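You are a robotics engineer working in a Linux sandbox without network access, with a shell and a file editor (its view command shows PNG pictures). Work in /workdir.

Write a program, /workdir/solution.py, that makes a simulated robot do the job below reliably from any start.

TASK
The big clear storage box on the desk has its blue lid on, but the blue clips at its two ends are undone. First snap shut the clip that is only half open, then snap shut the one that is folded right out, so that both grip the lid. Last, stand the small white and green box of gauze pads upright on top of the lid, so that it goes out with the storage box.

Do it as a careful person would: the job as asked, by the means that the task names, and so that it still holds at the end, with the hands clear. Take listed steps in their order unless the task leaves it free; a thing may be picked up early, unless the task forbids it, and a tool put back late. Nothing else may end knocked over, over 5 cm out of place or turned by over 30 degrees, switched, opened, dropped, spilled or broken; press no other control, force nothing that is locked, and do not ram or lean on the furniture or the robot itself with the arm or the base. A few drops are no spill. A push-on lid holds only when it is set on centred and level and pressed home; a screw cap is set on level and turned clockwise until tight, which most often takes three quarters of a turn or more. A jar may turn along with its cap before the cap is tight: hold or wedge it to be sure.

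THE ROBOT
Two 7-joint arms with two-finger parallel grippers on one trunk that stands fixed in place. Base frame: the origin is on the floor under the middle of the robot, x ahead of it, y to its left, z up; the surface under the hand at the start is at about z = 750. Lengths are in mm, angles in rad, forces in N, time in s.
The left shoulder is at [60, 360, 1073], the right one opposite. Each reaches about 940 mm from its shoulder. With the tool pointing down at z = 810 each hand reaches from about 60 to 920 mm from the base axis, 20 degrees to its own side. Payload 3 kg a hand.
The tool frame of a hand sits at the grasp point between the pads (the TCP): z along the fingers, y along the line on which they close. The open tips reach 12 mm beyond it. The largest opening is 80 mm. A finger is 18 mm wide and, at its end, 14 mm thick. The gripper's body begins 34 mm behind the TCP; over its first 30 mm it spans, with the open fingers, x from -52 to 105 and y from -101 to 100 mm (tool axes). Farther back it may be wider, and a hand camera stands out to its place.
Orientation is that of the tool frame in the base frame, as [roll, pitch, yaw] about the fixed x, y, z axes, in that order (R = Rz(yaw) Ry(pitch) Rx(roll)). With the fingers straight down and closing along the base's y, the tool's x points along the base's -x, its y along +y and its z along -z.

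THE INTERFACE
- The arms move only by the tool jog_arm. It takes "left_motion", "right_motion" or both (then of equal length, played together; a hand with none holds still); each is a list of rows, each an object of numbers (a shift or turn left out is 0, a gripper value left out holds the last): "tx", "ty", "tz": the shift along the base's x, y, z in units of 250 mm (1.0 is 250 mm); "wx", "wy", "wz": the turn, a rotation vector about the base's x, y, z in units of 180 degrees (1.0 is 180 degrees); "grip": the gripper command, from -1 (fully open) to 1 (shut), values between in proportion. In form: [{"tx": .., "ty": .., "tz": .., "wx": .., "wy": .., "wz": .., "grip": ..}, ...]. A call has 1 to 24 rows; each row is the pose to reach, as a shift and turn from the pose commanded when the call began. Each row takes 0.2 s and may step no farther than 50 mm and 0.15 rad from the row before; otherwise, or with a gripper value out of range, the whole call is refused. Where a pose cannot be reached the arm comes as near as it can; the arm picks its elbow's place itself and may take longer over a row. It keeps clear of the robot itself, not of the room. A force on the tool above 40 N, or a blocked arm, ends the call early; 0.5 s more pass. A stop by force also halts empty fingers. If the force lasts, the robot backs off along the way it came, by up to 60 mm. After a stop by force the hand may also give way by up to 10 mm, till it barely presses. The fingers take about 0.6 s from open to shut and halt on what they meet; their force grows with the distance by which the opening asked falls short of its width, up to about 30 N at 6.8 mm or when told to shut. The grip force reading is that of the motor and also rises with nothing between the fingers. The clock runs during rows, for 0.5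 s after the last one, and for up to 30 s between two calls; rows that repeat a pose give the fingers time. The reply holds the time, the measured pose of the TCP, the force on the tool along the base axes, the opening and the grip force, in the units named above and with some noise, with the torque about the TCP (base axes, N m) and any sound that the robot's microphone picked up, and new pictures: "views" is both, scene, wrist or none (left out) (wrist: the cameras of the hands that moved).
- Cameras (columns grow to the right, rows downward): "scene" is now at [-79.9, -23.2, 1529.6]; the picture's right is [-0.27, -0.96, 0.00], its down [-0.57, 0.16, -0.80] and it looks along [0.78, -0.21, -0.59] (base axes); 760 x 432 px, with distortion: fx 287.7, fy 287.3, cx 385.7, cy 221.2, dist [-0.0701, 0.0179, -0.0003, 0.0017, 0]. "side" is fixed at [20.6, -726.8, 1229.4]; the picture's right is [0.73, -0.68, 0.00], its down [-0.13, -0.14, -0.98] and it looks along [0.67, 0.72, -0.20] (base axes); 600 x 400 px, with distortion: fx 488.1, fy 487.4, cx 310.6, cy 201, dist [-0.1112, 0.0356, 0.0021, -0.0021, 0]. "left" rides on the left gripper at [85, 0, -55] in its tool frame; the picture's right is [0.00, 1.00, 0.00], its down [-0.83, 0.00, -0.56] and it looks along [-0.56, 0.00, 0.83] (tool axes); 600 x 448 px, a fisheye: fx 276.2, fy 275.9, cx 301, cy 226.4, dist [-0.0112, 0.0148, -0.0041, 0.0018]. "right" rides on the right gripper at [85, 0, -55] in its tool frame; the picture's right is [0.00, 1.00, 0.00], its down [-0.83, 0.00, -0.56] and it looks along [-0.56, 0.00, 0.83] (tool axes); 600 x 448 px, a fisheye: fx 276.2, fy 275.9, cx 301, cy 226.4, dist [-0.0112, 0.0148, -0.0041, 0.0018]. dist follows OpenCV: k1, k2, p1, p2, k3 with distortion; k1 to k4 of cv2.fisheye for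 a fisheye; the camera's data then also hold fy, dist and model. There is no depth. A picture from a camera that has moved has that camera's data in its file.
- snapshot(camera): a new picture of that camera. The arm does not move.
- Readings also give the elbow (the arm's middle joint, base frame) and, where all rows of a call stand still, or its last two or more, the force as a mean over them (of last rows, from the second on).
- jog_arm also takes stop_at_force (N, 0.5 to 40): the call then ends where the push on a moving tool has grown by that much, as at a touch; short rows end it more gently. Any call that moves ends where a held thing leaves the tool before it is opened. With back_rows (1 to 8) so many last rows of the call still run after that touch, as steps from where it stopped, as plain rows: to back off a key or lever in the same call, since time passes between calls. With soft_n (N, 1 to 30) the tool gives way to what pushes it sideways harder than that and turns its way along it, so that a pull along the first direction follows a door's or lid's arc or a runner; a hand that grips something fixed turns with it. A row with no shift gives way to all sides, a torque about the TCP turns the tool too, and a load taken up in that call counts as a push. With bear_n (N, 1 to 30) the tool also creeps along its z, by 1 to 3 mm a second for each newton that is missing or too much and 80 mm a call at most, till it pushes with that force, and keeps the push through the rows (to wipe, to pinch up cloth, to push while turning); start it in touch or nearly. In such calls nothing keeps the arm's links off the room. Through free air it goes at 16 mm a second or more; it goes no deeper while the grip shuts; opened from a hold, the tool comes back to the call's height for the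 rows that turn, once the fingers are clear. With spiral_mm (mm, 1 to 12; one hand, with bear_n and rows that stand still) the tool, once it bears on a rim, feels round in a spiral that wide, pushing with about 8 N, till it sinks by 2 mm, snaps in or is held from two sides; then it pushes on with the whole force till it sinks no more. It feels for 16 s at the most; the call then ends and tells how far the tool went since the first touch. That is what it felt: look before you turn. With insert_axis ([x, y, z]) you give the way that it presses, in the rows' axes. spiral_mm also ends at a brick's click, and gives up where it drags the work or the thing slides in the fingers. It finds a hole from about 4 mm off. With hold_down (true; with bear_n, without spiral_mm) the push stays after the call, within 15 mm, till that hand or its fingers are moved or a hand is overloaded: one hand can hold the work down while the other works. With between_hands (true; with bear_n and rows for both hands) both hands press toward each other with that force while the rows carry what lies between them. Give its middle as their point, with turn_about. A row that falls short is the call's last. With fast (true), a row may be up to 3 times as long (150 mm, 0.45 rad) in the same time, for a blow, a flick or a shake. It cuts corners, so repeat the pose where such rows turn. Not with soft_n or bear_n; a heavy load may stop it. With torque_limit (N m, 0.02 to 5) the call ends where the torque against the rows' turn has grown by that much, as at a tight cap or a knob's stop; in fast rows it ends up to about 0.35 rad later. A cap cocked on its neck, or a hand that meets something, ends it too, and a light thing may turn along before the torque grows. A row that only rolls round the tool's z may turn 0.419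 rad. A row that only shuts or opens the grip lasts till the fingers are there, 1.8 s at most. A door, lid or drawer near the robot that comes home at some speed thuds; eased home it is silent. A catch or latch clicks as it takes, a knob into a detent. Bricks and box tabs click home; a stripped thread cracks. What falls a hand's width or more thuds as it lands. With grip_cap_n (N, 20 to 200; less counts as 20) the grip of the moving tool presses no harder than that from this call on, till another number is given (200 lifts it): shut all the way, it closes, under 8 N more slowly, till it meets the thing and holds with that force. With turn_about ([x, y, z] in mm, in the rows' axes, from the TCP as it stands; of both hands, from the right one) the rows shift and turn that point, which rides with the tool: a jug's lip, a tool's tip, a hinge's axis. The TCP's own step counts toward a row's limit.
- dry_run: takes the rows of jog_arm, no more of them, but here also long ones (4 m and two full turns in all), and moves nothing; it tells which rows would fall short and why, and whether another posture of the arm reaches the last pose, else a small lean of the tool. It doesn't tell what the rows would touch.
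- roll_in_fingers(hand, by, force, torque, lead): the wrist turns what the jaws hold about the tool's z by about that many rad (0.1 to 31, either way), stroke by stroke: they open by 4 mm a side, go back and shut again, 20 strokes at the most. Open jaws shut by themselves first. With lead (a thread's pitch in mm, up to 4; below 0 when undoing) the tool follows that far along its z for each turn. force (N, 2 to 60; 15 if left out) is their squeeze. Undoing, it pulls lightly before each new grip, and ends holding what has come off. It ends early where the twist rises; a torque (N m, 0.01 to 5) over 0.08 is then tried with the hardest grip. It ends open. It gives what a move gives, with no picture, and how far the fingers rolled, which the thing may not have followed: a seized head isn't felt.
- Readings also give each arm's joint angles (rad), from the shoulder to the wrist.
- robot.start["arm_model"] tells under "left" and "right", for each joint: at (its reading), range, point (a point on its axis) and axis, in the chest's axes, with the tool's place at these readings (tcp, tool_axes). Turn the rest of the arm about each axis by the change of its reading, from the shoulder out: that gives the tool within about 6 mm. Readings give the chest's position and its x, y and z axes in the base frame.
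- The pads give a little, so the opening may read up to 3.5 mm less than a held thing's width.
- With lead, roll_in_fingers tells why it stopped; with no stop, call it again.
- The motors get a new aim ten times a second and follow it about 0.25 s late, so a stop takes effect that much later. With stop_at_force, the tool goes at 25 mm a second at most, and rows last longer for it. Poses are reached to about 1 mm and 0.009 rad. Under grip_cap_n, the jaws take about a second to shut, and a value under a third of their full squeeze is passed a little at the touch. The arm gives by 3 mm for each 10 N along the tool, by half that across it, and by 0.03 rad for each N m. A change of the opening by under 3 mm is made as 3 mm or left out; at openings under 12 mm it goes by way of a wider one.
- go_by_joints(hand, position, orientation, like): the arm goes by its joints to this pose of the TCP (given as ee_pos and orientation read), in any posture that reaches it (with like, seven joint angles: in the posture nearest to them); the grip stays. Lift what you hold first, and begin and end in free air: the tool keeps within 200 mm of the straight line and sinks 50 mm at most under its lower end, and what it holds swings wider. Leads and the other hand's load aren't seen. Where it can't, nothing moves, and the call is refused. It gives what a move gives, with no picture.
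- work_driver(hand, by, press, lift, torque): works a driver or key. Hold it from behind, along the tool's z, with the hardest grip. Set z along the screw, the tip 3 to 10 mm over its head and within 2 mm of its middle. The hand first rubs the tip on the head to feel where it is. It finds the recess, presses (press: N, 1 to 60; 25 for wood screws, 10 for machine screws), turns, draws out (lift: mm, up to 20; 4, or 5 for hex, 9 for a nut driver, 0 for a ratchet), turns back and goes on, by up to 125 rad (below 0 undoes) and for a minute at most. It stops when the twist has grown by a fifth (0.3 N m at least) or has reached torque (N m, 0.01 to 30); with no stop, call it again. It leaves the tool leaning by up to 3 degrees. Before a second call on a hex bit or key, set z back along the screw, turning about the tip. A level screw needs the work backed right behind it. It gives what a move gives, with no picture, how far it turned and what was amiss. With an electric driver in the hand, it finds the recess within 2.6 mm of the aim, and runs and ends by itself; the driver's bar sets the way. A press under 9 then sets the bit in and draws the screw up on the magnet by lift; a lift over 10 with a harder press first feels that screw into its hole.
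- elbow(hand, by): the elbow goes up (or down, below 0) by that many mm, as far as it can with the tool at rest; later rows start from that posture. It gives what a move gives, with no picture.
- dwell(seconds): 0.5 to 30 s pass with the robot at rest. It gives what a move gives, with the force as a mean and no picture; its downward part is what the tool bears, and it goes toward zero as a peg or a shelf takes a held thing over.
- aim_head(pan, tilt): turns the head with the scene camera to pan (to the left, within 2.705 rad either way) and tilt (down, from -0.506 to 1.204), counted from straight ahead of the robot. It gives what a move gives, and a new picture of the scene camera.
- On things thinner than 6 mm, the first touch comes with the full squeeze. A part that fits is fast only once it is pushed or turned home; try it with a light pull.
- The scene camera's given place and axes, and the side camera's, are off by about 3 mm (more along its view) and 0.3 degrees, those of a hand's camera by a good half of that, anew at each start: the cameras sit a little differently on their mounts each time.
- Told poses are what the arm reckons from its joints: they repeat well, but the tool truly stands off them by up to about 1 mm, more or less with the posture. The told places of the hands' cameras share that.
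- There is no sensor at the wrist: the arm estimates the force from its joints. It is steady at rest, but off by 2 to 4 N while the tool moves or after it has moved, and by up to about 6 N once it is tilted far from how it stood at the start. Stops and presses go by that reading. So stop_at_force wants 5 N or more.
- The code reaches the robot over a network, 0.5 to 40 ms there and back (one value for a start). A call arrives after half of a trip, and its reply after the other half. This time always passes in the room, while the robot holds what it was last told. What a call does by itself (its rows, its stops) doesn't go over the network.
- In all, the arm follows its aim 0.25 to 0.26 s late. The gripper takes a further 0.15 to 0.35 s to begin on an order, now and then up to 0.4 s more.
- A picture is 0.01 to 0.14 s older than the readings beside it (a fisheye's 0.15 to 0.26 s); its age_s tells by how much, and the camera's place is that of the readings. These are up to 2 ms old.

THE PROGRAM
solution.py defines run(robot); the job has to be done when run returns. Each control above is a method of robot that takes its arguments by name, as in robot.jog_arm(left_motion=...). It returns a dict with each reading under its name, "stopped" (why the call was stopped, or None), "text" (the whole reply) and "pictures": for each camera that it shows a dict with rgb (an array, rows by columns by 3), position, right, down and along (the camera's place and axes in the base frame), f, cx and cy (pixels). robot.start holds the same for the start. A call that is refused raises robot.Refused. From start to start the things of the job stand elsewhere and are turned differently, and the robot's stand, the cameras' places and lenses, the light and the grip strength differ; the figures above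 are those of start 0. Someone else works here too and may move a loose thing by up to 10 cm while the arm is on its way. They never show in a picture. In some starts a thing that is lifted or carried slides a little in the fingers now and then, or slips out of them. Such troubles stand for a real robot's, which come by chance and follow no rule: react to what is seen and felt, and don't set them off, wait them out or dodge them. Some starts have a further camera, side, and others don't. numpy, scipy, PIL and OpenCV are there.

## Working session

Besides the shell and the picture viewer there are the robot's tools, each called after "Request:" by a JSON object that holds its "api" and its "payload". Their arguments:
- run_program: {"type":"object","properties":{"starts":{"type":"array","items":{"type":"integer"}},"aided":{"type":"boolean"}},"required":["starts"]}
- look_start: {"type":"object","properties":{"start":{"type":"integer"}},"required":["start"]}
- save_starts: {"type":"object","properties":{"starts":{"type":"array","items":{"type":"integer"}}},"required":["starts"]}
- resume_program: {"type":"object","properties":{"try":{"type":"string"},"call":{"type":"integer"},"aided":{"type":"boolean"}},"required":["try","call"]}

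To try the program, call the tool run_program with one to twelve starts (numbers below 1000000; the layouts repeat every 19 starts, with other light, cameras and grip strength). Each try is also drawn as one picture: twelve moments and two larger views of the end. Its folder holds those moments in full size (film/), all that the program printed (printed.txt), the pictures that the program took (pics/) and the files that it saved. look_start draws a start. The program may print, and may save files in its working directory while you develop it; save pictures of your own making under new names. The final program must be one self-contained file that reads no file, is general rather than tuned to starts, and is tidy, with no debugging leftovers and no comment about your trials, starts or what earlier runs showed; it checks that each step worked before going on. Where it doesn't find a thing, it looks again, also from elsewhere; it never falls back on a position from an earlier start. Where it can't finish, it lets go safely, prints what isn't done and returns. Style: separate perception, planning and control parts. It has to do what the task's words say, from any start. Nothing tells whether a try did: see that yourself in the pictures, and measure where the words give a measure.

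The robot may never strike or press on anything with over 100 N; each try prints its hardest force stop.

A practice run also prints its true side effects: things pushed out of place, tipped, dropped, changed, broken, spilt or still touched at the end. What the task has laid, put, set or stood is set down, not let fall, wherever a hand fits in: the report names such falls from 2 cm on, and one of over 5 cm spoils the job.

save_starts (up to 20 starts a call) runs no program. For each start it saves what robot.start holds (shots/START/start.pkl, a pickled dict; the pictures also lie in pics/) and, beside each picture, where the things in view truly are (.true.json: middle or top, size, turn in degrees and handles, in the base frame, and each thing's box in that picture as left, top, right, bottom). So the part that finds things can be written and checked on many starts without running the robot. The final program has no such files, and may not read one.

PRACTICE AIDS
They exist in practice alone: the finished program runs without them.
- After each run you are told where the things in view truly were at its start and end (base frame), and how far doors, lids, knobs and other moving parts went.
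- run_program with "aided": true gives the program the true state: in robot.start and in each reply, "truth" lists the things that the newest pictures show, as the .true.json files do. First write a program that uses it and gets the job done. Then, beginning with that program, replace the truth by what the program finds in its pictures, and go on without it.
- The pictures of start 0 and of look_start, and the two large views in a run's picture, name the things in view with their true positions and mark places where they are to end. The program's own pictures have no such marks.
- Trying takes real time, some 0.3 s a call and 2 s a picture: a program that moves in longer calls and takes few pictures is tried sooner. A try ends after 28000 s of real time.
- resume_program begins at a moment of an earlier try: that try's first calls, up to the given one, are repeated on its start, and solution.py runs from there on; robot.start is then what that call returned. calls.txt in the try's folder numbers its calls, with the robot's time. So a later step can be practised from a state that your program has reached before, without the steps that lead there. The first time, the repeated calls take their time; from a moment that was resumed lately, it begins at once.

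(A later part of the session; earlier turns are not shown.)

```bash
cd /workdir && sed -n 420,860p solution.py
```

```text
        for sign_1, sign_2, part in lattice([-1, 1], [-1, 1], np.linspace(-0.8, 0.8, count)):
            direction, normal_1, normal_2 = np.eye(3)[along], sign_1 * np.eye(3)[first], sign_2 * np.eye(3)[second]
            place = (part * direction + normal_1 + normal_2) * visible_half
            rows.append((place, direction * CARTON_HALF[along] / count, normal_1, normal_2))
    return [np.array(column) for column in zip(*rows)]


def carton_faces():
    """The printed faces and the plain foot: normal, points, and their green and dark ink."""
    faces = []
    for sign in (-1, 1):
        points = lattice(np.arange(-30, 31, 10.0), [sign * 12.5], np.arange(-48, 51, 4.9))
        ink = np.zeros((len(points), 2))
        for half_width, low, high, green, dark in CARTON_PRINT:
            ink[(np.abs(points[:, 0]) < half_width) & (points[:, 2] > low) & (points[:, 2] < high)] = green, dark
        faces.append((np.array([0.0, sign, 0.0]), points, ink))
        points = lattice([-32.5, -24, -12, 0, 12, 24, 32.5], [-5, -2, 2, 5], [sign * 52.0])
        ink = np.outer((np.abs(points[:, 0]) < 30) & (sign > 0), [0.5, 0.35])
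        faces.append((np.array([0.0, 0.0, sign]), points, ink))
    return faces


CARTON_EDGES = carton_edges()
CARTON_FACES = carton_faces()
# The heights that the carton can rest at, each between two distances from the box's outline.
SUPPORTS = {DESK_Z: (-20, np.inf), RIM_TOP_Z + 7: (-50, 15), LID_TOP_Z: (-np.inf, -20)}
FREE_NUDGES = lattice(*[[0, -1, 1]] * 6)
LEVEL_NUDGES = FREE_NUDGES[~FREE_NUDGES[:, 2:5].any(axis=1)]


def outline_scores(view, centres, axes, spread):
    """For each pose, from 0 to 1: how well the carton's outline parts pale from coloured."""
    places, spans, normals_1, normals_2 = CARTON_EDGES
    rays = np.einsum("nji,nj->ni", axes, view.position - centres)[:, None] - places
    on_outline = np.sum(rays * normals_1, axis=-1) * np.sum(rays * normals_2, axis=-1) < 0
    sideways = np.cross(spans, unit(rays))
    weights = on_outline * np.linalg.norm(sideways, axis=-1)
    sideways = unit(sideways) * np.sign(np.sum(sideways * (normals_1 + normals_2), axis=-1))[..., None]
    sideways *= np.maximum(spread, 1.2 * view.pixel_size(centres))[:, None, None]
    to_base = np.swapaxes(axes, 1, 2)
    inside, seen_inside = view.sample(view.tint, (places - sideways) @ to_base + centres[:, None])
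    outside, seen_outside = view.sample(view.tint, (places + sideways) @ to_base + centres[:, None])
    contrast = np.tanh((outside - inside) / 0.15) * np.clip((0.7 - inside) / 0.25, 0, 1) * seen_inside * seen_outside
    return np.sum(weights * contrast, axis=1) / np.maximum(weights.sum(axis=1), 1e-6)


def print_scores(view, centres, axes):
    """For each pose, from -1 to 1: how well the faces turned to the view show their print."""
    total, shown = np.zeros(len(centres)), np.full(len(centres), 1e-6)
    for normal, points, ink in CARTON_FACES:
        middles = centres + axes @ points.mean(axis=0)
        facing = np.maximum(np.sum(unit(view.position - middles) * (axes @ normal), axis=1) - 0.1, 0)
        if not facing.any():
            continue
        measured, seen = view.sample(view.ink, points @ np.swapaxes(axes, 1, 2) + centres[:, None])
        measured = (measured - measured.mean(axis=1, keepdims=True)).reshape(len(centres), -1)
        unevenness = measured.std(axis=1)
        if ink.any():
            expected = (ink - ink.mean(axis=0)).ravel()
            match = measured @ expected / len(expected) / expected.std() / np.hypot(unevenness, 0.015)
        else:
            match = 0.5 - np.minimum(unevenness / 0.04, 1.0)
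        weight = facing * np.sqrt(len(points))
        total += weight * match * seen.all(axis=1)
        shown += weight
    return total / np.maximum(shown, 2.0)


def carton_matches(views, carton, nudges, spread):
    """How well each view shows the carton's outline, and its print, after each of the nudges."""
    centres = carton.centre + nudges[:, :3]
    axes = carton_axes(carton.rest, carton.angles + nudges[:, 3:])
    return np.array([[outline_scores(view, centres, axes, spread) for view in views],
                     [print_scores(view, centres, axes) for view in views]])


def fit_carton(views, carton, ways=LEVEL_NUDGES):
    """Climbs from a rough place to the best one. Its score is 1 for a clear outline, more with print."""
    for step, spread in ((4.0, 5.0), (2.0, 3.0), (1.0, 1.8), (0.5, 1.2)):
        nudges = ways * step / [1, 1, 1, 45, 45, 45]
        for _ in range(8):
            best = nudges[np.argmax(carton_matches(views, carton, nudges, spread).sum(axis=(0, 1)))]
            if not best.any():
                break
            carton = carton.nudged(best)
    outline, printed = carton_matches(views, carton, np.zeros((1, 6)), 2.5)
    return carton, np.mean(outline * (1 + printed))


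def shows(view, lid, carton):
    """Whether the carton would be in the view, clear of the storage box."""
    sight = np.linspace(carton.top, view.position, 60)
    return view.project(carton.corners)[1].mean() > 0.7 and np.all(lid.gap_to(sight[sight[:, 2] > RIM_FOOT_Z]) > 0)


def pale_blobs(view, z, low, high, count):
    """Rays from the camera to pale blobs of about the carton's size within a region at height z."""
    step = 4.0
    grid = level_grid(low - 60, high + 60, step, z)
    tint, seen = view.sample(view.tint, grid)
    pale = np.float32(np.clip(0.55 - tint, 0, 0.45) * seen)

    def blurred(size):
        weight = cv2.GaussianBlur(np.float32(seen), (0, 0), size / step)
        return cv2.GaussianBlur(pale, (0, 0), size / step) / np.maximum(weight, 0.3)

    score = (blurred(14.0) - blurred(45.0)) * seen
    peaks = np.argwhere((score >= cv2.dilate(score, np.ones((9, 9)))) & (score > 0.03))
    return [grid[tuple(peak)] - view.position for peak in sorted(peaks, key=lambda peak: -score[tuple(peak)])[:count]]


def rough_cartons(view, lid, low, high):
    """For each pale blob and way of resting, the place that best fits its outline, the best first."""
    offsets = np.arange(-21, 22, 7.0)
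    shifts = lattice(offsets, offsets, np.radians(np.arange(0, 180, 15.0)))
    found = []
    for support, (least_gap, most_gap) in SUPPORTS.items():
        for ray, rest in itertools.product(pale_blobs(view, support + 40, low, high, count=40), RESTS):
            carton = Carton(0.0, 0.0, 0.0, rest, support)
            x, y, _ = view.position + ray * (carton.centre[2] - view.position[2]) / ray[2]
            supported = least_gap < lid.gap_to(np.array([x, y, DESK_Z])) < most_gap
            if not supported or np.any((x, y) < low) or np.any((x, y) > high):
                continue
            carton = replace(carton, x=x, y=y)
            scores = outline_scores(view, carton.centre + shifts * [1, 1, 0], turn_z(shifts[:, 2]) @ carton.axes, 6.0)
            dx, dy, yaw = shifts[np.argmax(scores)]
            found.append((scores.max(), replace(carton, x=x + dx, y=y + dy, yaw=yaw)))
    return [carton for _, carton in sorted(found, key=lambda entry: -entry[0])]


def find_cartons(views, lid, low, high):
    """Ways in which the carton may rest within a region, as (carton, score), the best first."""
    found = []
    for view in views:
        for carton in rough_cartons(view, lid, low, high)[:12]:
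            showing = [other for other in views if other is view or shows(other, lid, carton)]
            for flip in (0.0, np.pi) if carton.rest in ("face", "side") else (0.0,):
                found.append(fit_carton(showing, replace(carton, yaw=carton.yaw + flip)))
    return sorted(found, key=lambda entry: -entry[1])


def pin_down_carton(views, lid, near):
    """The best carton near a place, and its score. It rests level unless a tilt fits much better."""
    level = find_cartons(views, lid, *np.clip([near[:2] - 190, near[:2] + 190], *WORKSPACE))
    unlike = []
    for carton, _ in level:
        if all(carton.rest != other.rest or np.linalg.norm(carton.centre - other.centre) > 20 for other in unlike):
            unlike.append(carton)
    tilted = [(carton, score - 0.12) for carton, score in
              (fit_carton(views, carton, FREE_NUDGES) for carton in unlike[:10])]
    return max(level + tilted, key=lambda entry: entry[1], default=(None, 0.0))


# ======================================================================================
# Planning
# ======================================================================================
# A hand's pose is (x, y, z, yaw, lean). The fingers always close along a level line: with
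# no yaw that line is the base's y, and the lean tips the hand about it, camera side up.

SIDES = {"left": 1, "right": -1}
POINTING_DOWN = np.diag([-1.0, 1.0, -1.0])
LEFT_SHOULDER = np.array([60.0, 360.0, 1073.0])
WRIST_BEHIND_TCP = 207.0
EASY_REACH = (300.0, 740.0)
UTMOST_STRAIN = 65.0
TRAVEL_Z = 1150.0
STAND_OFF = 90.0
# Enough for a carton that slips out over the lid to come clear of the fingers.
CARRY_GAP = 60.0
LEAST_GAP = 8.0
AMPLE_GAP = 20.0
ROOM_TO_GRASP = 180.0
DRAG_SQUEEZE = 2.5
# Pairs of places, mirrored for the right hand, from which the hands look over the desk.
SURVEY_PLACES = (((470, 360), (580, 520)), ((400, 220), (640, 260)), ((420, 660), (720, 440)))


def pose_at(point, yaw=0.0, lean=0.0):
    return np.array([*point, yaw, lean], float)


def tool_axes(pose):
    return turn_z(pose[3]) @ turn_y(pose[4]) @ POINTING_DOWN


def shifted(pose, shift):
    return pose_at(pose[:3] + shift, *pose[3:])


def at_height(pose, z):
    return shifted(pose, UP * (z - pose[2]))


def backed_off(pose, distance=STAND_OFF):
    return shifted(pose, -distance * tool_axes(pose)[:, 2])


def easy_yaw(hand):
    """The middle of the range through which the wrist can turn the hand."""
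    return -0.55 * SIDES[hand]


def within_wrist_range(hand, yaw):
    return easy_yaw(hand) + wrapped(yaw - easy_yaw(hand))


def shoulder_to_wrist(hand, pose):
    return backed_off(pose, WRIST_BEHIND_TCP)[:3] - LEFT_SHOULDER * [1, SIDES[hand], 1]


def arm_strain(hand, pose):
    """By how much the wrist would be too near the shoulder or too far from it for comfort."""
    distance = np.linalg.norm(shoulder_to_wrist(hand, pose))
    return max(EASY_REACH[0] - distance, distance - EASY_REACH[1], 0.0)


def drawn_within_reach(hand, poses):
    """The poses, all shifted toward the shoulder by as much as the farthest of them needs."""
    arm = max((shoulder_to_wrist(hand, pose) for pose in poses), key=np.linalg.norm)
    excess = max(np.linalg.norm(arm) - EASY_REACH[1], 0.0)
    return [shifted(pose, -excess * unit(arm * [1, 1, 0])) for pose in poses]


def looking_at(point, offset, yaw=0.0):
    """The pose that puts the hand's camera at an offset, in the axes of that yaw, from a point."""
    camera = pose_at(point + turn_z(yaw) @ offset, yaw)
    return shifted(camera, -tool_axes(camera) @ HAND_CAMERA)


def way_overhead(start, goal):
    """A way that passes above everything on the desk, the carton on the lid included."""
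    hang = 40.0 + 60.0 * max(abs(start[4]), abs(goal[4]))
    safe = max(LID_TOP_Z + 2 * CARTON_HALF[2] + hang, min(start[2], goal[2]))
    return [at_height(start, max(start[2], safe)), at_height(goal, max(goal[2], safe)), goal]


def survey_pose(hand, x=520.0, y=480.0):
    return pose_at((x, SIDES[hand] * y, TRAVEL_Z))


# ---------------------------------------------------------------------------- the clips

def hand_for_end(lid, end):
    return "left" if lid.outward(end)[1] > 0 else "right"


def clip_look_pose(lid, end):
    """Looks down on a clip from a little way in over the lid, so that its flap stands out."""
    return looking_at(lid.clip_point(end, 0.0, -50.0, 0.0), np.array([-120.0, 0.0, 300.0]), wrapped(lid.yaw, np.pi))


def flap_pose(lid, end, angle, gap=0.0):
    """The shut fingers with their inner edge on a clip's flap, or a gap short of it.

    The edge starts well below the flap's tip, so that it cannot miss, and ends over the tip,
    where a push straight down has the longest lever and does not slide the box away.
    """
    outward = np.interp(np.degrees(angle), [8, 30, 80], [-44.0, -30.0, -25.0])
    edge = lid.clip_point(end, angle, outward, CLIP_PROFILE[-1, 1] + 1.0 + gap)
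    return pose_at(edge + FINGER_THICKNESS * lid.outward(end) + FINGER_TIP * UP, wrapped(lid.yaw, np.pi))


def flap_sweep(lid, end):
    """The arc that takes a clip from any angle to where its catch begins to resist."""
    return [flap_pose(lid, end, angle) for angle in np.linspace(CLIP_FULLY_OPEN, np.radians(7), 13)]


# ---------------------------------------------------------------------------- the carton

def carton_beneath(lid, point):
    """A first guess at the carton after the fingers parted from it at that point."""
    over_lid = lid.gap_to(np.array([point[0], point[1], DESK_Z])) < 0
    return Carton(point[0], point[1], 0.0, "foot", LID_TOP_Z if over_lid else DESK_Z)


def carton_look_poses(carton, lid, hand, slant):
    """Two looks at the carton from unlike sides, so that glare spares one, neither across the lid."""
    away = SIDES[hand] if carton.is_on_lid else np.sign(carton.y - lid.y)
    foot = np.array([carton.x, carton.y, carton.support])
    height = 320.0 if carton.is_on_lid else 360.0
    return drawn_within_reach(hand, [looking_at(foot, np.array([slant * x, slant * y, height]))
                                     for x, y in ((-50.0, 120 * away), (-130.0, 0.0))])


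def block(low, high, step=14.0):
    return lattice(*(np.linspace(a, b, int(np.ceil((b - a) / step)) + 1) for a, b in zip(low, high)))


HAND_BODY = np.vstack([block((-44, -102, -105), (36, 102, -PALM), 18.0),
                       block((36, -25, -105), (100, 25, -PALM - 4), 18.0),
                       block((-50, -50, -170), (50, 50, -105), 25.0),
                       block((-85, -85, -280), (85, 85, -170), 40.0)])


def finger_points(opening):
    finger = block((-9, opening / 2, -PALM), (9, opening / 2 + FINGER_THICKNESS, FINGER_TIP))
    return np.vstack([finger, finger * [1, -1, 1]])


def placed(points, pose):
    return points @ tool_axes(pose).T + pose[:3]


def body_gap(lid, pose):
    """The least distance of the hand's body and wrist from the desk and the storage box."""
    points = placed(HAND_BODY, pose)
    return min(lid.gap_to(points).min(), points[:, 2].min() - DESK_Z)


def cluttered_share(views, points):
    """How many of the points are down among the things on the desk and not seen against bare wood."""
    doubtful = points[:, 2] < DESK_Z + 150
    for view in views:
        coolness, seen = view.sample(view.coolness, points)
        doubtful &= ~(seen & (coolness < -0.25))
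    return doubtful.mean()


def approach(start, pose, carton):
    """The way to high over a pose at the carton, and on to where the fingers go straight in."""
    over = at_height(pose, carton.support + (220 if carton.is_on_lid else 300))
    return [*way_overhead(start, over), backed_off(pose)]


@dataclass(frozen=True)
class Transfer:
    """One way to take the carton and set it on the lid."""
    hand: str
    carton: Carton
    grasp: np.ndarray
    width: float
    draw_out: float
    final_lean: float
    final_yaw: float

    @property
    def opening(self):
        return min(self.width + 34.0, FULL_OPENING)

    @property
    def corners_in_hand(self):
        return (self.carton.corners - self.grasp[:3]) @ tool_axes(self.grasp)

    def release(self, lid):
        """The pose at which the carton rests on the middle of the lid."""
        pose = pose_at(np.zeros(3), self.final_yaw, self.final_lean)
        corners = placed(self.corners_in_hand, pose)
        middle = corners.mean(axis=0) * [1, 1, 0]
        return shifted(pose, lid.centre - middle + UP * (LID_TOP_Z - corners[:, 2].min()))

    def carry(self, lid):
        """Out from under the rim if need be, up, and across to just over the lid while turning."""
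        release = self.release(lid)
        load = np.vstack([HAND_BODY, self.corners_in_hand])
        sag = max(-placed(load, pose_at(np.zeros(3), 0.0, lean))[:, 2].min()
                  for lean in np.linspace(self.grasp[4], self.final_lean, 7))
        z = LID_TOP_Z + CARRY_GAP + sag
        drawn_out = backed_off(self.grasp, self.draw_out)
        return [drawn_out, at_height(drawn_out, z), at_height(release, z)]

    def follow(self, carton):
        """The same transfer for a carton that was seen a little elsewhere."""
        turn = wrapped(carton.yaw - self.carton.yaw, np.pi)
        point = carton.centre + turn_z(turn) @ (self.grasp[:3] - self.carton.centre)
        return replace(self, carton=carton, grasp=pose_at(point, self.grasp[3] + turn, self.grasp[4]))


def grasps_on(carton, hand):
    """Each deep grasp across a level axis of the carton, with the width held and its offset."""
    centre, axes, corners = carton.centre, carton.axes, carton.corners
    for axis, sign in itertools.product((0, 1), (-1, 1)):
        line = sign * axes[:, axis]
        if abs(line[2]) > 0.12:
            continue
        yaw = within_wrist_range(hand, np.arctan2(-line[0], line[1]))
        for lean, along in lattice(np.radians(np.arange(-60, 61, 7.5)), np.arange(-40, 41, 10.0)):
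            pose = pose_at(centre + turn_z(yaw) @ [along, 0, 0], yaw, lean)
            clear_of_palm = (np.max((pose[:3] - corners) @ tool_axes(pose)[:, 2]) - (PALM - 10)) / np.cos(lean)
            clear_of_support = corners[:, 2].min() + 4 - placed(finger_points(0.0), pose)[:, 2].min()
            grasp = shifted(pose, UP * max(clear_of_palm, clear_of_support))
            if np.all(np.abs((grasp[:3] - centre) @ axes) <= CARTON_HALF - (7, 6, 6)):
                yield grasp, 2 * CARTON_HALF[axis], abs(along)


def draw_out_needed(carton, lid, grasp):
    """How far back the hand must go before the carton can rise past the rim. None if it cannot."""
    if carton.is_on_lid:
        return 0.0
    fingers = placed(finger_points(FULL_OPENING), grasp)
    for distance in np.arange(0.0, STAND_OFF + 1, 15.0):
        points = np.vstack([carton.corners, fingers]) - distance * tool_axes(grasp)[:, 2]
        in_the_way = points[lid.gap_to(points * [1, 1, 0]) < 5]
        if len(in_the_way) == 0:
            return distance
        if in_the_way[:, 2].max() > RIM_FOOT_Z - 25 or lid.gap_to(fingers).min() < -10:
            break
    return None


def righting_turns(carton, yaw):
    """Changes of lean, with their costs, that stand the carton up or lay it down for a new grasp."""
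    ahead, _, upward = turn_z(-yaw) @ carton.axes[:, 2]
    upright = -np.arctan2(ahead, upward)
    return [(0, upright)] + [(200, wrapped(upright + quarter)) for quarter in (-np.pi / 2, np.pi / 2)]


def final_yaws(hand, yaw, lean):
    """Yaws for the set-down, with their costs: a leaning hand had better point away from its shoulder."""
    away = SIDES[hand] * (np.pi - 0.9 if lean > 0.1 else -0.9)
    return [(3 * abs(final - yaw) + 10 * lean ** 2 * abs(wrapped(final - away)), final)
            for final in (yaw, away, away - 0.6, away + 0.6)]


def posture_cost(lid, views, hand, poses):
    """What speaks against these poses of a hand: lean, little room, clutter, strain, reaching across."""
    gap = min(body_gap(lid, pose) for pose in poses)
    strain = max(arm_strain(hand, pose) for pose in poses)
    if gap < LEAST_GAP or strain > UTMOST_STRAIN:
        return np.inf
    _, y, _, yaw, lean = poses[0]
    clutter = max(cluttered_share(views, placed(HAND_BODY, pose)) for pose in poses)
    return (25 * abs(lean) + 2 * max(AMPLE_GAP - gap, 0) + 150 * clutter + 0.5 * strain
            + 4 * abs(yaw - easy_yaw(hand)) + 0.3 * max(-SIDES[hand] * y, 0))


def best_first(costed):
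    return [plan for cost, plan in sorted(costed, key=lambda entry: entry[0]) if cost < np.inf]


def transfers_by(hand, carton, lid, views):
    """Each way for a hand to move the carton that keeps both clear of things, with its cost."""
    for grasp, width, offset in grasps_on(carton, hand):
        cost = posture_cost(lid, views, hand, [grasp, backed_off(grasp)])
        draw_out = draw_out_needed(carton, lid, grasp)
        if cost == np.inf or draw_out is None:
            continue
        cost += 0.5 * (offset + draw_out) + 1.4 * width
        for turn_cost, turn in righting_turns(carton, grasp[3]):
            for yaw_cost, final_yaw in final_yaws(hand, grasp[3], grasp[4] + turn):
                transfer = Transfer(hand, carton, grasp, width, draw_out, grasp[4] + turn, final_yaw)
                release = transfer.release(lid)
```

```bash
cd /workdir && sed -n 860,1305p solution.py
```

```text
                release = transfer.release(lid)
                if body_gap(lid, release) > LEAST_GAP and arm_strain(hand, release) < UTMOST_STRAIN:
                    yield cost + turn_cost + yaw_cost + 20 * abs(transfer.final_lean), transfer


def plan_transfers(carton, lid, views):
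    return best_first(costed for hand in SIDES for costed in transfers_by(hand, carton, lid, views))


def outermost_top_point(carton, lid):
    """The point of the carton's upper face, well within its edges, that is farthest from the box."""
    upward = carton.axes[2] * (np.abs(carton.axes[2]) == np.abs(carton.axes[2]).max())
    within = lattice(*[[0, -1, 1]] * 3) * (CARTON_HALF - 13) * (upward == 0)
    return max(carton.centre + (within + np.sign(upward) * CARTON_HALF) @ carton.axes.T, key=lid.gap_to)


def plan_drags(carton, lid, views, hand):
    """Ways to slide the carton to where the hand has room, as (touch, end) poses, the best first.

    The shut fingers press lightly on its top, with the hand leaning away from the storage box.
    """
    if carton.is_on_lid:
        return []
    top = outermost_top_point(carton, lid)
    gap = lid.gap_to(top)
    headings = np.radians(np.arange(0, 360, 15.0))

    slides = []
    for heading, distance in itertools.product(headings, range(40, 281, 30)):
        shift = turn_z(heading) @ [distance, 0.0, 0.0]
        if lid.gap_to(top + np.outer(np.linspace(0, 1, 8), shift)).min() > gap - 3:
            landing = top + shift + block((-80, -80, 0), (80, 80, 0))
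            room = min(lid.gap_to(top + shift), ROOM_TO_GRASP)
            slides.append((0.3 * distance - room + 600 * cluttered_share(views, landing), shift))
    shift = best_first(slides)[0]

    costed = []
    for heading, lean in itertools.product(headings, np.radians(np.arange(-30, 61, 7.5))):
        pose = pose_at(top, within_wrist_range(hand, heading), lean)
        lowest = placed(np.array([-9 * np.sign(lean), 0.0, FINGER_TIP]), pose)
        touch = shifted(pose, top - lowest - DRAG_SQUEEZE * UP)
        end = shifted(touch, shift)
        costed.append((posture_cost(lid, views, hand, [touch, backed_off(touch), end]), (touch, end)))
    return best_first(costed)


# ======================================================================================
# Control
# ======================================================================================

CLIP_ATTEMPTS = 8
CARTON_ATTEMPTS = 14
PRESS_LIMIT = 34.0
CARTON_GRIP = 20.0
SURE_SCORE = 0.95
LIKELY_SCORE = 0.6
LOOK_SLANTS = (1.0, 1.6, 1.3)
ROW_TURN = 0.12


class Unfinished(Exception):
    """The job cannot be finished; the message says why."""


class Hands:
    """Moves the hands through poses and keeps the robot's latest reply."""

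    def __init__(self, robot):
        self.robot = robot
        self.reply = robot.start
        self.cameras = {name: Camera() for name in ("scene", *SIDES)}
        self.clicks = 0
        self.aims = {hand: pose_at(np.zeros(3)) for hand in SIDES}
        self.aim_axes = {}
        for hand in SIDES:
            self.resync(hand)

    def note(self, reply):
        self.reply = reply
        self.clicks += sum(line.count("click") for line in reply["text"].splitlines() if line.startswith("heard"))

    def position(self, hand):
        return np.array(self.reply[hand + "_ee_pos"], float)

    def force(self, hand):
        return np.linalg.norm(self.reply[hand + "_ft_force"])

    def opening(self, hand):
        return self.reply[hand + "_opening"]

    def resync(self, hand):
        """Takes the measured pose for the commanded one, as the robot does after a stop."""
        axes = Rotation.from_euler("xyz", self.reply[hand + "_orientation"]).as_matrix()
        last_yaw = self.aims[hand][3]
        yaw = last_yaw + wrapped(np.arctan2(-axes[0, 1], axes[1, 1]) - last_yaw)
        ahead, _, upward = turn_z(-yaw) @ axes[:, 2]
        self.aims[hand] = pose_at(self.position(hand), yaw, np.arctan2(-ahead, -upward))
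        self.aim_axes[hand] = axes

    def turn_to(self, hand, pose):
        return Rotation.from_matrix(tool_axes(pose) @ self.aim_axes[hand].T).as_rotvec()

    def level(self, hand):
        """Turns the line on which the fingers close level, should it have been left askew."""
        turn = self.turn_to(hand, self.aims[hand])
        if np.linalg.norm(turn) > 0.025:
            parts = np.linspace(0, 1, int(np.linalg.norm(turn) / ROW_TURN) + 2)[1:]
            self.jog({hand: [motion_row(np.zeros(3), part * turn) for part in parts]})
            self.resync(hand)

    def steps(self, paths, shift, turn):
        """Cuts paths of equally many poses into common steps of at most that shift and turn."""
        stations = np.swapaxes([[self.aims[hand], *path] for hand, path in paths.items()], 0, 1)
        steps = []
        for start, end in zip(stations, stations[1:]):
            size = max(np.linalg.norm((end - start)[:, :3], axis=1).max() / shift,
                       np.linalg.norm((end - start)[:, 3:], axis=1).max() / turn)
            steps.extend(np.linspace(start, end, max(int(np.ceil(size)), 1) + 1)[1:])
        return np.array(steps)

    def rows(self, hand, poses, opening=None):
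        return [motion_row(pose[:3] - self.aims[hand][:3], self.turn_to(hand, pose), opening) for pose in poses]

    def reaches(self, hand, path):
        for shift, turn in ((150, 0.5), (300, 0.9), (600, 1.5)):
            poses = self.steps({hand: path}, shift, turn)[:, 0]
            if len(poses) <= 24:
                break
        try:
            return "short" not in self.robot.dry_run(**{hand + "_motion": self.rows(hand, poses)})["text"]
        except self.robot.Refused:
            return False

    def jog(self, rows, **limits):
        """Plays rows for each hand named. False if the robot refused, stopped or fell short."""
        try:
            self.note(self.robot.jog_arm(**{hand + "_motion": rows[hand] for hand in rows}, **limits))
        except self.robot.Refused:
            return False
        if self.reply["stopped"] or "out of reach" in self.reply["text"]:
            for hand in rows:
                self.resync(hand)
            return False
        return True

    def move_together(self, paths, opening=None, stride=45.0, **limits):
        """Runs a path for each hand named. True if all of it was run."""
        for hand in paths:
            self.level(hand)
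        steps = self.steps(paths, stride, ROW_TURN)
        for batch in np.array_split(steps, np.ceil(len(steps) / 24)):
            rows = {hand: self.rows(hand, batch[:, index], opening) for index, hand in enumerate(paths)}
            if not self.jog(rows, **limits):
                return False
            for hand, pose in zip(paths, batch[-1]):
                self.aims[hand], self.aim_axes[hand] = pose, tool_axes(pose)
        return True

    def move(self, hand, *path, **options):
        return self.move_together({hand: path}, **options)

    def travel(self, goals, opening=None):
        return self.move_together({hand: way_overhead(self.aims[hand], goals[hand]) for hand in goals}, opening)

    def set_opening(self, hand, opening, **limits):
        return self.move(hand, *[self.aims[hand]] * 2, opening=opening, **limits)

    def back_off(self, hand):
        return self.move(hand, backed_off(self.aims[hand]), stride=20.0)

    def look(self, *names):
        """Pictures are older than their readings, so the hands come to rest first."""
        self.note(self.robot.dwell(seconds=0.5))
        return [self.cameras[name].view(self.robot.snapshot(camera=name)["pictures"][name]) for name in names]

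    def look_with_head(self, pan, tilt):
        self.note(self.robot.aim_head(pan=pan, tilt=tilt))
        return self.look("scene")


def motion_row(shift, turn, opening=None):
    row = dict(zip(("tx", "ty", "tz", "wx", "wy", "wz"), map(float, (*shift / 250, *turn / np.pi))))
    return row if opening is None else {**row, "grip": float(1 - 2 * opening / FULL_OPENING)}


class Job:
    """The steps of the job, each checked before the next."""

    def __init__(self, robot):
        self.hands = Hands(robot)
        self.lid = None
        self.guesses = []
        self.failed_poses = []
        self.to_do = ["shut the half-open clip", "shut the fully open clip", "stand the gauze box on the lid"]

    def carry_out(self):
        self.locate_lid()
        for end in self.clips_in_order():
            self.shut_clip(end)
            self.to_do.pop(0)
        self.stand_carton()
        self.to_do.pop(0)

    def withdraw(self):
        for hand in SIDES:
            self.hands.travel({hand: survey_pose(hand)})

    # ------------------------------------------------------------------------ the lid

    def locate_lid(self):
        """Finds the lid from the head, and from new places of the head and hands if need be."""
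        for pan, x in ((0.0, None), (0.0, 480.0), (0.5, 620.0), (-0.5, 380.0)):
            views = self.hands.look_with_head(pan, 0.75)
            if x:
                self.hands.travel({hand: shifted(survey_pose(hand, x, 300.0), 100 * UP) for hand in SIDES})
                views += self.hands.look(*SIDES)
            lid = find_lid(views, self.lid)
            if lid:
                self.lid = lid
                return
        raise Unfinished("the storage box's lid was not found")

    def inspect_clips(self, *ends):
        """Looks down on those ends of the lid, renews its place and gives the clips' angles."""
        for _ in range(4):
            before = self.lid
            goals = {hand_for_end(before, end): clip_look_pose(before, end) for end in ends}
            self.hands.travel(goals, opening=0.0)
            views = self.hands.look(*goals)
            lid = find_lid(views, before)
            if lid is None:
                self.locate_lid()
                continue
            self.lid = lid
            if np.linalg.norm(lid.centre - before.centre) < 25:
                return [clip_angle(view, lid, end) for view, end in zip(views, ends)]
        raise Unfinished("the lid's ends could not be made out")

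    # ------------------------------------------------------------------------ the clips

    def clips_in_order(self):
        """The two ends, that with the less open clip first."""
        ends = (1, -1)
        return [end for _, end in sorted(zip(self.inspect_clips(*ends), ends))]

    def shut_clip(self, end):
        """Works at a clip until it has been heard to click and is seen to lie on the rim."""
        clicks_before = self.hands.clicks
        for attempt in range(CLIP_ATTEMPTS):
            hand = hand_for_end(self.lid, end)
            if self.reach_flap(hand, end):
                self.push_flap(hand, end, inward_share=0.3 + 0.15 * (attempt % 4))
            angle, = self.inspect_clips(end)
            if angle > np.radians(15):
                clicks_before = self.hands.clicks
            if self.hands.clicks > clicks_before:
                return
        raise Unfinished("a clip did not click shut")

    def reach_flap(self, hand, end):
        """Brings the fingers down outside the flap, after a close look that the box is still there."""
        for _ in range(4):
            before = self.lid
            if not self.hands.move(hand, shifted(flap_pose(before, end, CLIP_FULLY_OPEN, gap=12.0), 100 * UP)):
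                return False
            lid = find_lid(self.hands.look(hand), before)
            if lid is None:
                return False
            self.lid = lid
            if np.linalg.norm(lid.clip_point(end, 0, 0, 0) - before.clip_point(end, 0, 0, 0)) < 6:
                start = flap_pose(lid, end, CLIP_FULLY_OPEN, gap=12.0)
                return (self.hands.move(hand, shifted(start, 35 * UP))
                        and self.hands.move(hand, start, stop_at_force=10))
        return False

    def push_flap(self, hand, end, inward_share):
        """Swings the flap in, then presses it down harder and harder until it clicks."""
        hands = self.hands
        clicks_before = hands.clicks
        hands.move(hand, *flap_sweep(self.lid, end), stop_at_force=18)
        inward = -self.lid.outward(end)
        for step in range(16):
            if hands.clicks > clicks_before or hands.force(hand) > PRESS_LIMIT:
                break
            share = 1.0 if step < 2 else inward_share
            if not hands.move(hand, shifted(hands.aims[hand], 1.5 * (share * inward - UP))):
                break

    # ------------------------------------------------------------------------ finding the carton

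    def nearer_hand(self, carton):
        return min(SIDES, key=lambda hand: np.linalg.norm(self.hands.aims[hand][:3] - carton.centre))

    def make_way_for(self, hand):
        other, = SIDES.keys() - {hand}
        if np.linalg.norm(self.hands.aims[other] - survey_pose(other)) > 1:
            self.hands.travel({other: survey_pose(other)})

    def locate_carton(self):
        """The carton, seen from close by, and the views of it. Starts where it was last known."""
        for guess in itertools.chain(self.guesses, self.survey()):
            for slant in LOOK_SLANTS:
                views = self.look_closely(guess, slant)
                carton, score = pin_down_carton(views, self.lid, guess.centre)
                if score < LIKELY_SCORE:
                    break
                if score > SURE_SCORE and np.linalg.norm(carton.centre - guess.centre) < 70:
                    self.guesses = [carton]
                    return carton, views
                guess = carton
        raise Unfinished("the gauze box was not found")

    def survey(self):
        """Yields likely cartons, looking over the desk from new places for as long as asked."""
        for places in SURVEY_PLACES:
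            views = []
            for x, y in places:
                self.hands.travel({hand: survey_pose(hand, x, y) for hand in SIDES}, opening=FULL_OPENING)
                views += self.hands.look(*SIDES)
            self.lid = find_lid(views, self.lid) or self.lid
            tried = []
            for carton, _ in find_cartons(views, self.lid, *WORKSPACE):
                if len(tried) < 2 and all(np.linalg.norm(carton.centre - other) > 80 for other in tried):
                    tried.append(carton.centre)
                    yield carton

    def look_closely(self, carton, slant):
        hand = self.nearer_hand(carton)
        self.make_way_for(hand)
        views = []
        for pose in carton_look_poses(carton, self.lid, hand, slant):
            self.hands.travel({hand: pose}, opening=FULL_OPENING)
            views += self.hands.look(hand)
        return views

    # ------------------------------------------------------------------------ moving the carton

    def stand_carton(self):
        """Works at the carton until it has been set down on the lid and is seen to stand there."""
        set_down = False
        for _ in range(CARTON_ATTEMPTS):
            carton, views = self.locate_carton()
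            if set_down and carton.stands_on_lid:
                return
            transfer = self.choose_transfer(carton, views)
            if transfer:
                transfer = self.take(transfer, views)
            else:
                self.drag_clear(carton, views)
            set_down = transfer is not None and self.set_on_lid(transfer)
        raise Unfinished("the gauze box would not stay in the fingers or on the lid")

    def workable(self, hand, carton, pose, *onward):
        """Whether a pose at the carton has not failed before, and the ways to it and on are in reach."""
        if any(np.all(np.abs(pose - failed) < (15, 15, 15, 0.1, 0.15)) for failed in self.failed_poses):
            return False
        self.make_way_for(hand)
        return self.hands.reaches(hand, [*approach(self.hands.aims[hand], pose, carton), pose, *onward])

    def choose_transfer(self, carton, views):
        for plan in plan_transfers(carton, self.lid, views)[:200]:
            if self.workable(plan.hand, carton, plan.grasp, *plan.carry(self.lid), plan.release(self.lid)):
                return plan
        return None

    def come_near(self, hand, pose, carton, opening):
        *overhead, near = approach(self.hands.aims[hand], pose, carton)
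        return self.hands.move(hand, *overhead, opening=opening) and self.hands.move(hand, near)

    def drag_clear(self, carton, views):
        """Slides the carton out to where it can be taken."""
        hands, hand = self.hands, self.nearer_hand(carton)
        drags = plan_drags(carton, self.lid, views, hand)[:60]
        touch, end = next((drag for drag in drags if self.workable(hand, carton, *drag)), (None, None))
        if touch is None:
            raise Unfinished("the hand cannot get at the gauze box")
        self.failed_poses.append(touch)
        if self.come_near(hand, touch, carton, opening=0.0):
            if (hands.move(hand, shifted(touch, 8 * UP), stop_at_force=8)
                    and hands.move(hand, touch, stride=1.0, stop_at_force=14)):
                hands.move(hand, end, stop_at_force=14)
                self.guesses.insert(0, carton_beneath(self.lid, hands.position(hand)))
            hands.back_off(hand)

    def take(self, transfer, views):
        """Grips the carton. Gives the transfer as it was gripped, or None with the fingers clear."""
        hands, hand = self.hands, transfer.hand
        if self.come_near(hand, transfer.grasp, transfer.carton, transfer.opening):
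            last_look = hands.look(hand)
            carton, score = fit_carton(last_look, transfer.carton)
            if score > LIKELY_SCORE and np.linalg.norm(carton.centre - transfer.carton.centre) < 8:
                transfer = transfer.follow(fit_carton(views + last_look, transfer.carton)[0])
                if hands.move(hand, backed_off(transfer.grasp), transfer.grasp, stop_at_force=7):
                    hands.set_opening(hand, 0.0, grip_cap_n=CARTON_GRIP)
                    if self.holds(transfer):
                        return transfer
                self.let_go(transfer)
        self.failed_poses.append(transfer.grasp)
        return None

    def holds(self, transfer):
        lost = "left the tool" in (self.hands.reply["stopped"] or "")
        return not lost and abs(self.hands.opening(transfer.hand) - transfer.width) < 4.5

    def set_on_lid(self, transfer):
        """Carries the carton over and sets it down, or else puts it back. The hand ends up empty."""
        hands, hand = self.hands, transfer.hand
        drawn_out, lifted, over_lid = transfer.carry(self.lid)
        set_down = (hands.move(hand, drawn_out, lifted, over_lid, stride=25.0) and self.holds(transfer)
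                    and self.lower(transfer, transfer.release(self.lid)))
        if not set_down and self.holds(transfer):
            self.failed_poses.append(transfer.grasp)
            hands.move(hand, at_height(hands.aims[hand], lifted[2]), lifted, stride=25.0)
            self.lower(transfer, at_height(drawn_out, transfer.grasp[2]))
        self.guesses.insert(0, carton_beneath(self.lid, hands.position(hand)))
        self.let_go(transfer)
        return set_down

    def lower(self, transfer, resting):
        """Goes down toward the pose at which the carton should rest. True once the touch is felt.

        A stop higher up counts only if it recurs: the carton may have slid down in the fingers.
        """
        hands, hand = self.hands, transfer.hand
        for _ in range(6):
            before = hands.position(hand)[2]
            if hands.move(hand, shifted(resting, -12 * UP), stop_at_force=5) or not self.holds(transfer):
                return False
            height = hands.position(hand)[2]
            if height < resting[2] + 2 or before - height < 2.5:
                return True
        return False

    def let_go(self, transfer):
        self.hands.set_opening(transfer.hand, transfer.opening)
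        self.hands.back_off(transfer.hand)


def run(robot):
    job = Job(robot)
    try:
        job.carry_out()
        print("Done: both clips are shut and the gauze box stands on the lid.")
    except (Unfinished, robot.Refused) as trouble:
        print(f"Stopped, as {trouble}. Not done: {'; '.join(job.to_do)}.")
    job.withdraw()
```

```bash
cd /workdir && ls runs/025_start104 runs/025_start104/film | head -40; head -c 1500 runs/025_start104/calls.txt; echo; for s in 100 101 102 103 104 105 106 107 108 109 110 111; do echo "== $s: $(wc -l < runs/025_start$s/calls.txt) calls; grips: $(grep -c grip_cap runs/025_start$s/calls.txt); left the tool: $(grep -c 'left the tool' runs/025_start$s/calls.txt)"; done
```

```text
runs/025_start104:
calls.txt
film
film.png
pics
printed.txt
solution.py

runs/025_start104/film:
00_0s.png
01_2s.png
02_19s.png
03_30s.png
04_44s.png
05_64s.png
06_83s.png
07_101s.png
08_121s.png
09_144s.png
10_171s.png
11_184s.png
1 1.2 s aim_head
2 2.2 s dwell
3 2.2 s snapshot
4 5.4 s jog_arm
5 6.4 s dwell
6 6.5 s snapshot
7 6.5 s snapshot
8 8.1 s jog_arm
9 9.1 s dwell
10 9.1 s snapshot
11 9.9 s jog_arm
12 10.9 s dwell
13 10.9 s snapshot
14 11.9 s jog_arm
15 13.8 s jog_arm
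16 18.0 s jog_arm
17 18.7 s jog_arm
18 19.4 s jog_arm
19 20.2 s jog_arm
20 20.9 s jog_arm
21 21.6 s jog_arm
22 22.7 s jog_arm
23 24.6 s jog_arm
24 25.6 s dwell
25 25.7 s snapshot
26 27.1 s jog_arm
27 28.1 s dwell
28 28.1 s snapshot
29 28.9 s jog_arm
30 29.9 s dwell
31 29.9 s snapshot
32 31.1 s jog_arm
33 33.0 s jog_arm
34 37.2 s jog_arm
35 37.9 s jog_arm
36 38.6 s jog_arm
37 39.4 s jog_arm
38 40.1 s jog_arm
39 40.8 s jog_arm
40 41.6 s jog_arm
41 43.5 s jog_arm
42 44.5 s dwell
43 44.5 s snapshot
44 47.9 s jog_arm
45 48.9 s dwell
46 48.9 s snapshot
47 49.0 s snapshot
48 51.1 s jog_arm
49 52.1 s dwell
50 52.1 s snapshot
51 52.2 s snapshot
52 58.7 s jog_arm
53 61.0 s jog_arm
54 62.0 s dwell
55 62.0 s snapshot
56 63.9 s jog_arm
57 64.9 s dwell
58 65.0 s snapshot
59 74.0 s dry_run
60 76.2 s jog_arm
61 77.3 s jog_arm
62 78.3 s dwell
63 78.3 s snapshot
64 82.7 s jog_arm
65 84.9 s jog_arm
66 89.0 s jog_arm
67 92.2 s jog_arm
68 94.1 s jog_arm
69 95.6 s jog_arm
70 98.0 s jog_arm
71 99.0 s dwell
72 99.0 s snapshot
73 100.9 s jog_arm
74 101.9 s dwell
75 102.0 s snapshot
76 112.0 s dry_run
77 114.8 s jog_arm
78 115.7 s jog_arm
79 116.7 s dwell
80 116.7 s snapshot
81 121.2 s jog_arm
82 123.5 s jog_arm
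83 125.2 s jog_arm
84 126.7 s jog_arm
85 128.2
== 100: 93 calls; grips: 0; left the tool: 0
== 101: 77 calls; grips: 0; left the tool: 0
== 102: 70 calls; grips: 0; left the tool: 0
== 103: 74 calls; grips: 0; left the tool: 0
== 104: 110 calls; grips: 0; left the tool: 0
== 105: 72 calls; grips: 0; left the tool: 0
== 106: 113 calls; grips: 0; left the tool: 0
== 107: 71 calls; grips: 0; left the tool: 0
== 108: 76 calls; grips: 0; left the tool: 0
== 109: 86 calls; grips: 0; left the tool: 0
== 110: 74 calls; grips: 0; left the tool: 0
== 111: 70 calls; grips: 0; left the tool: 0
```

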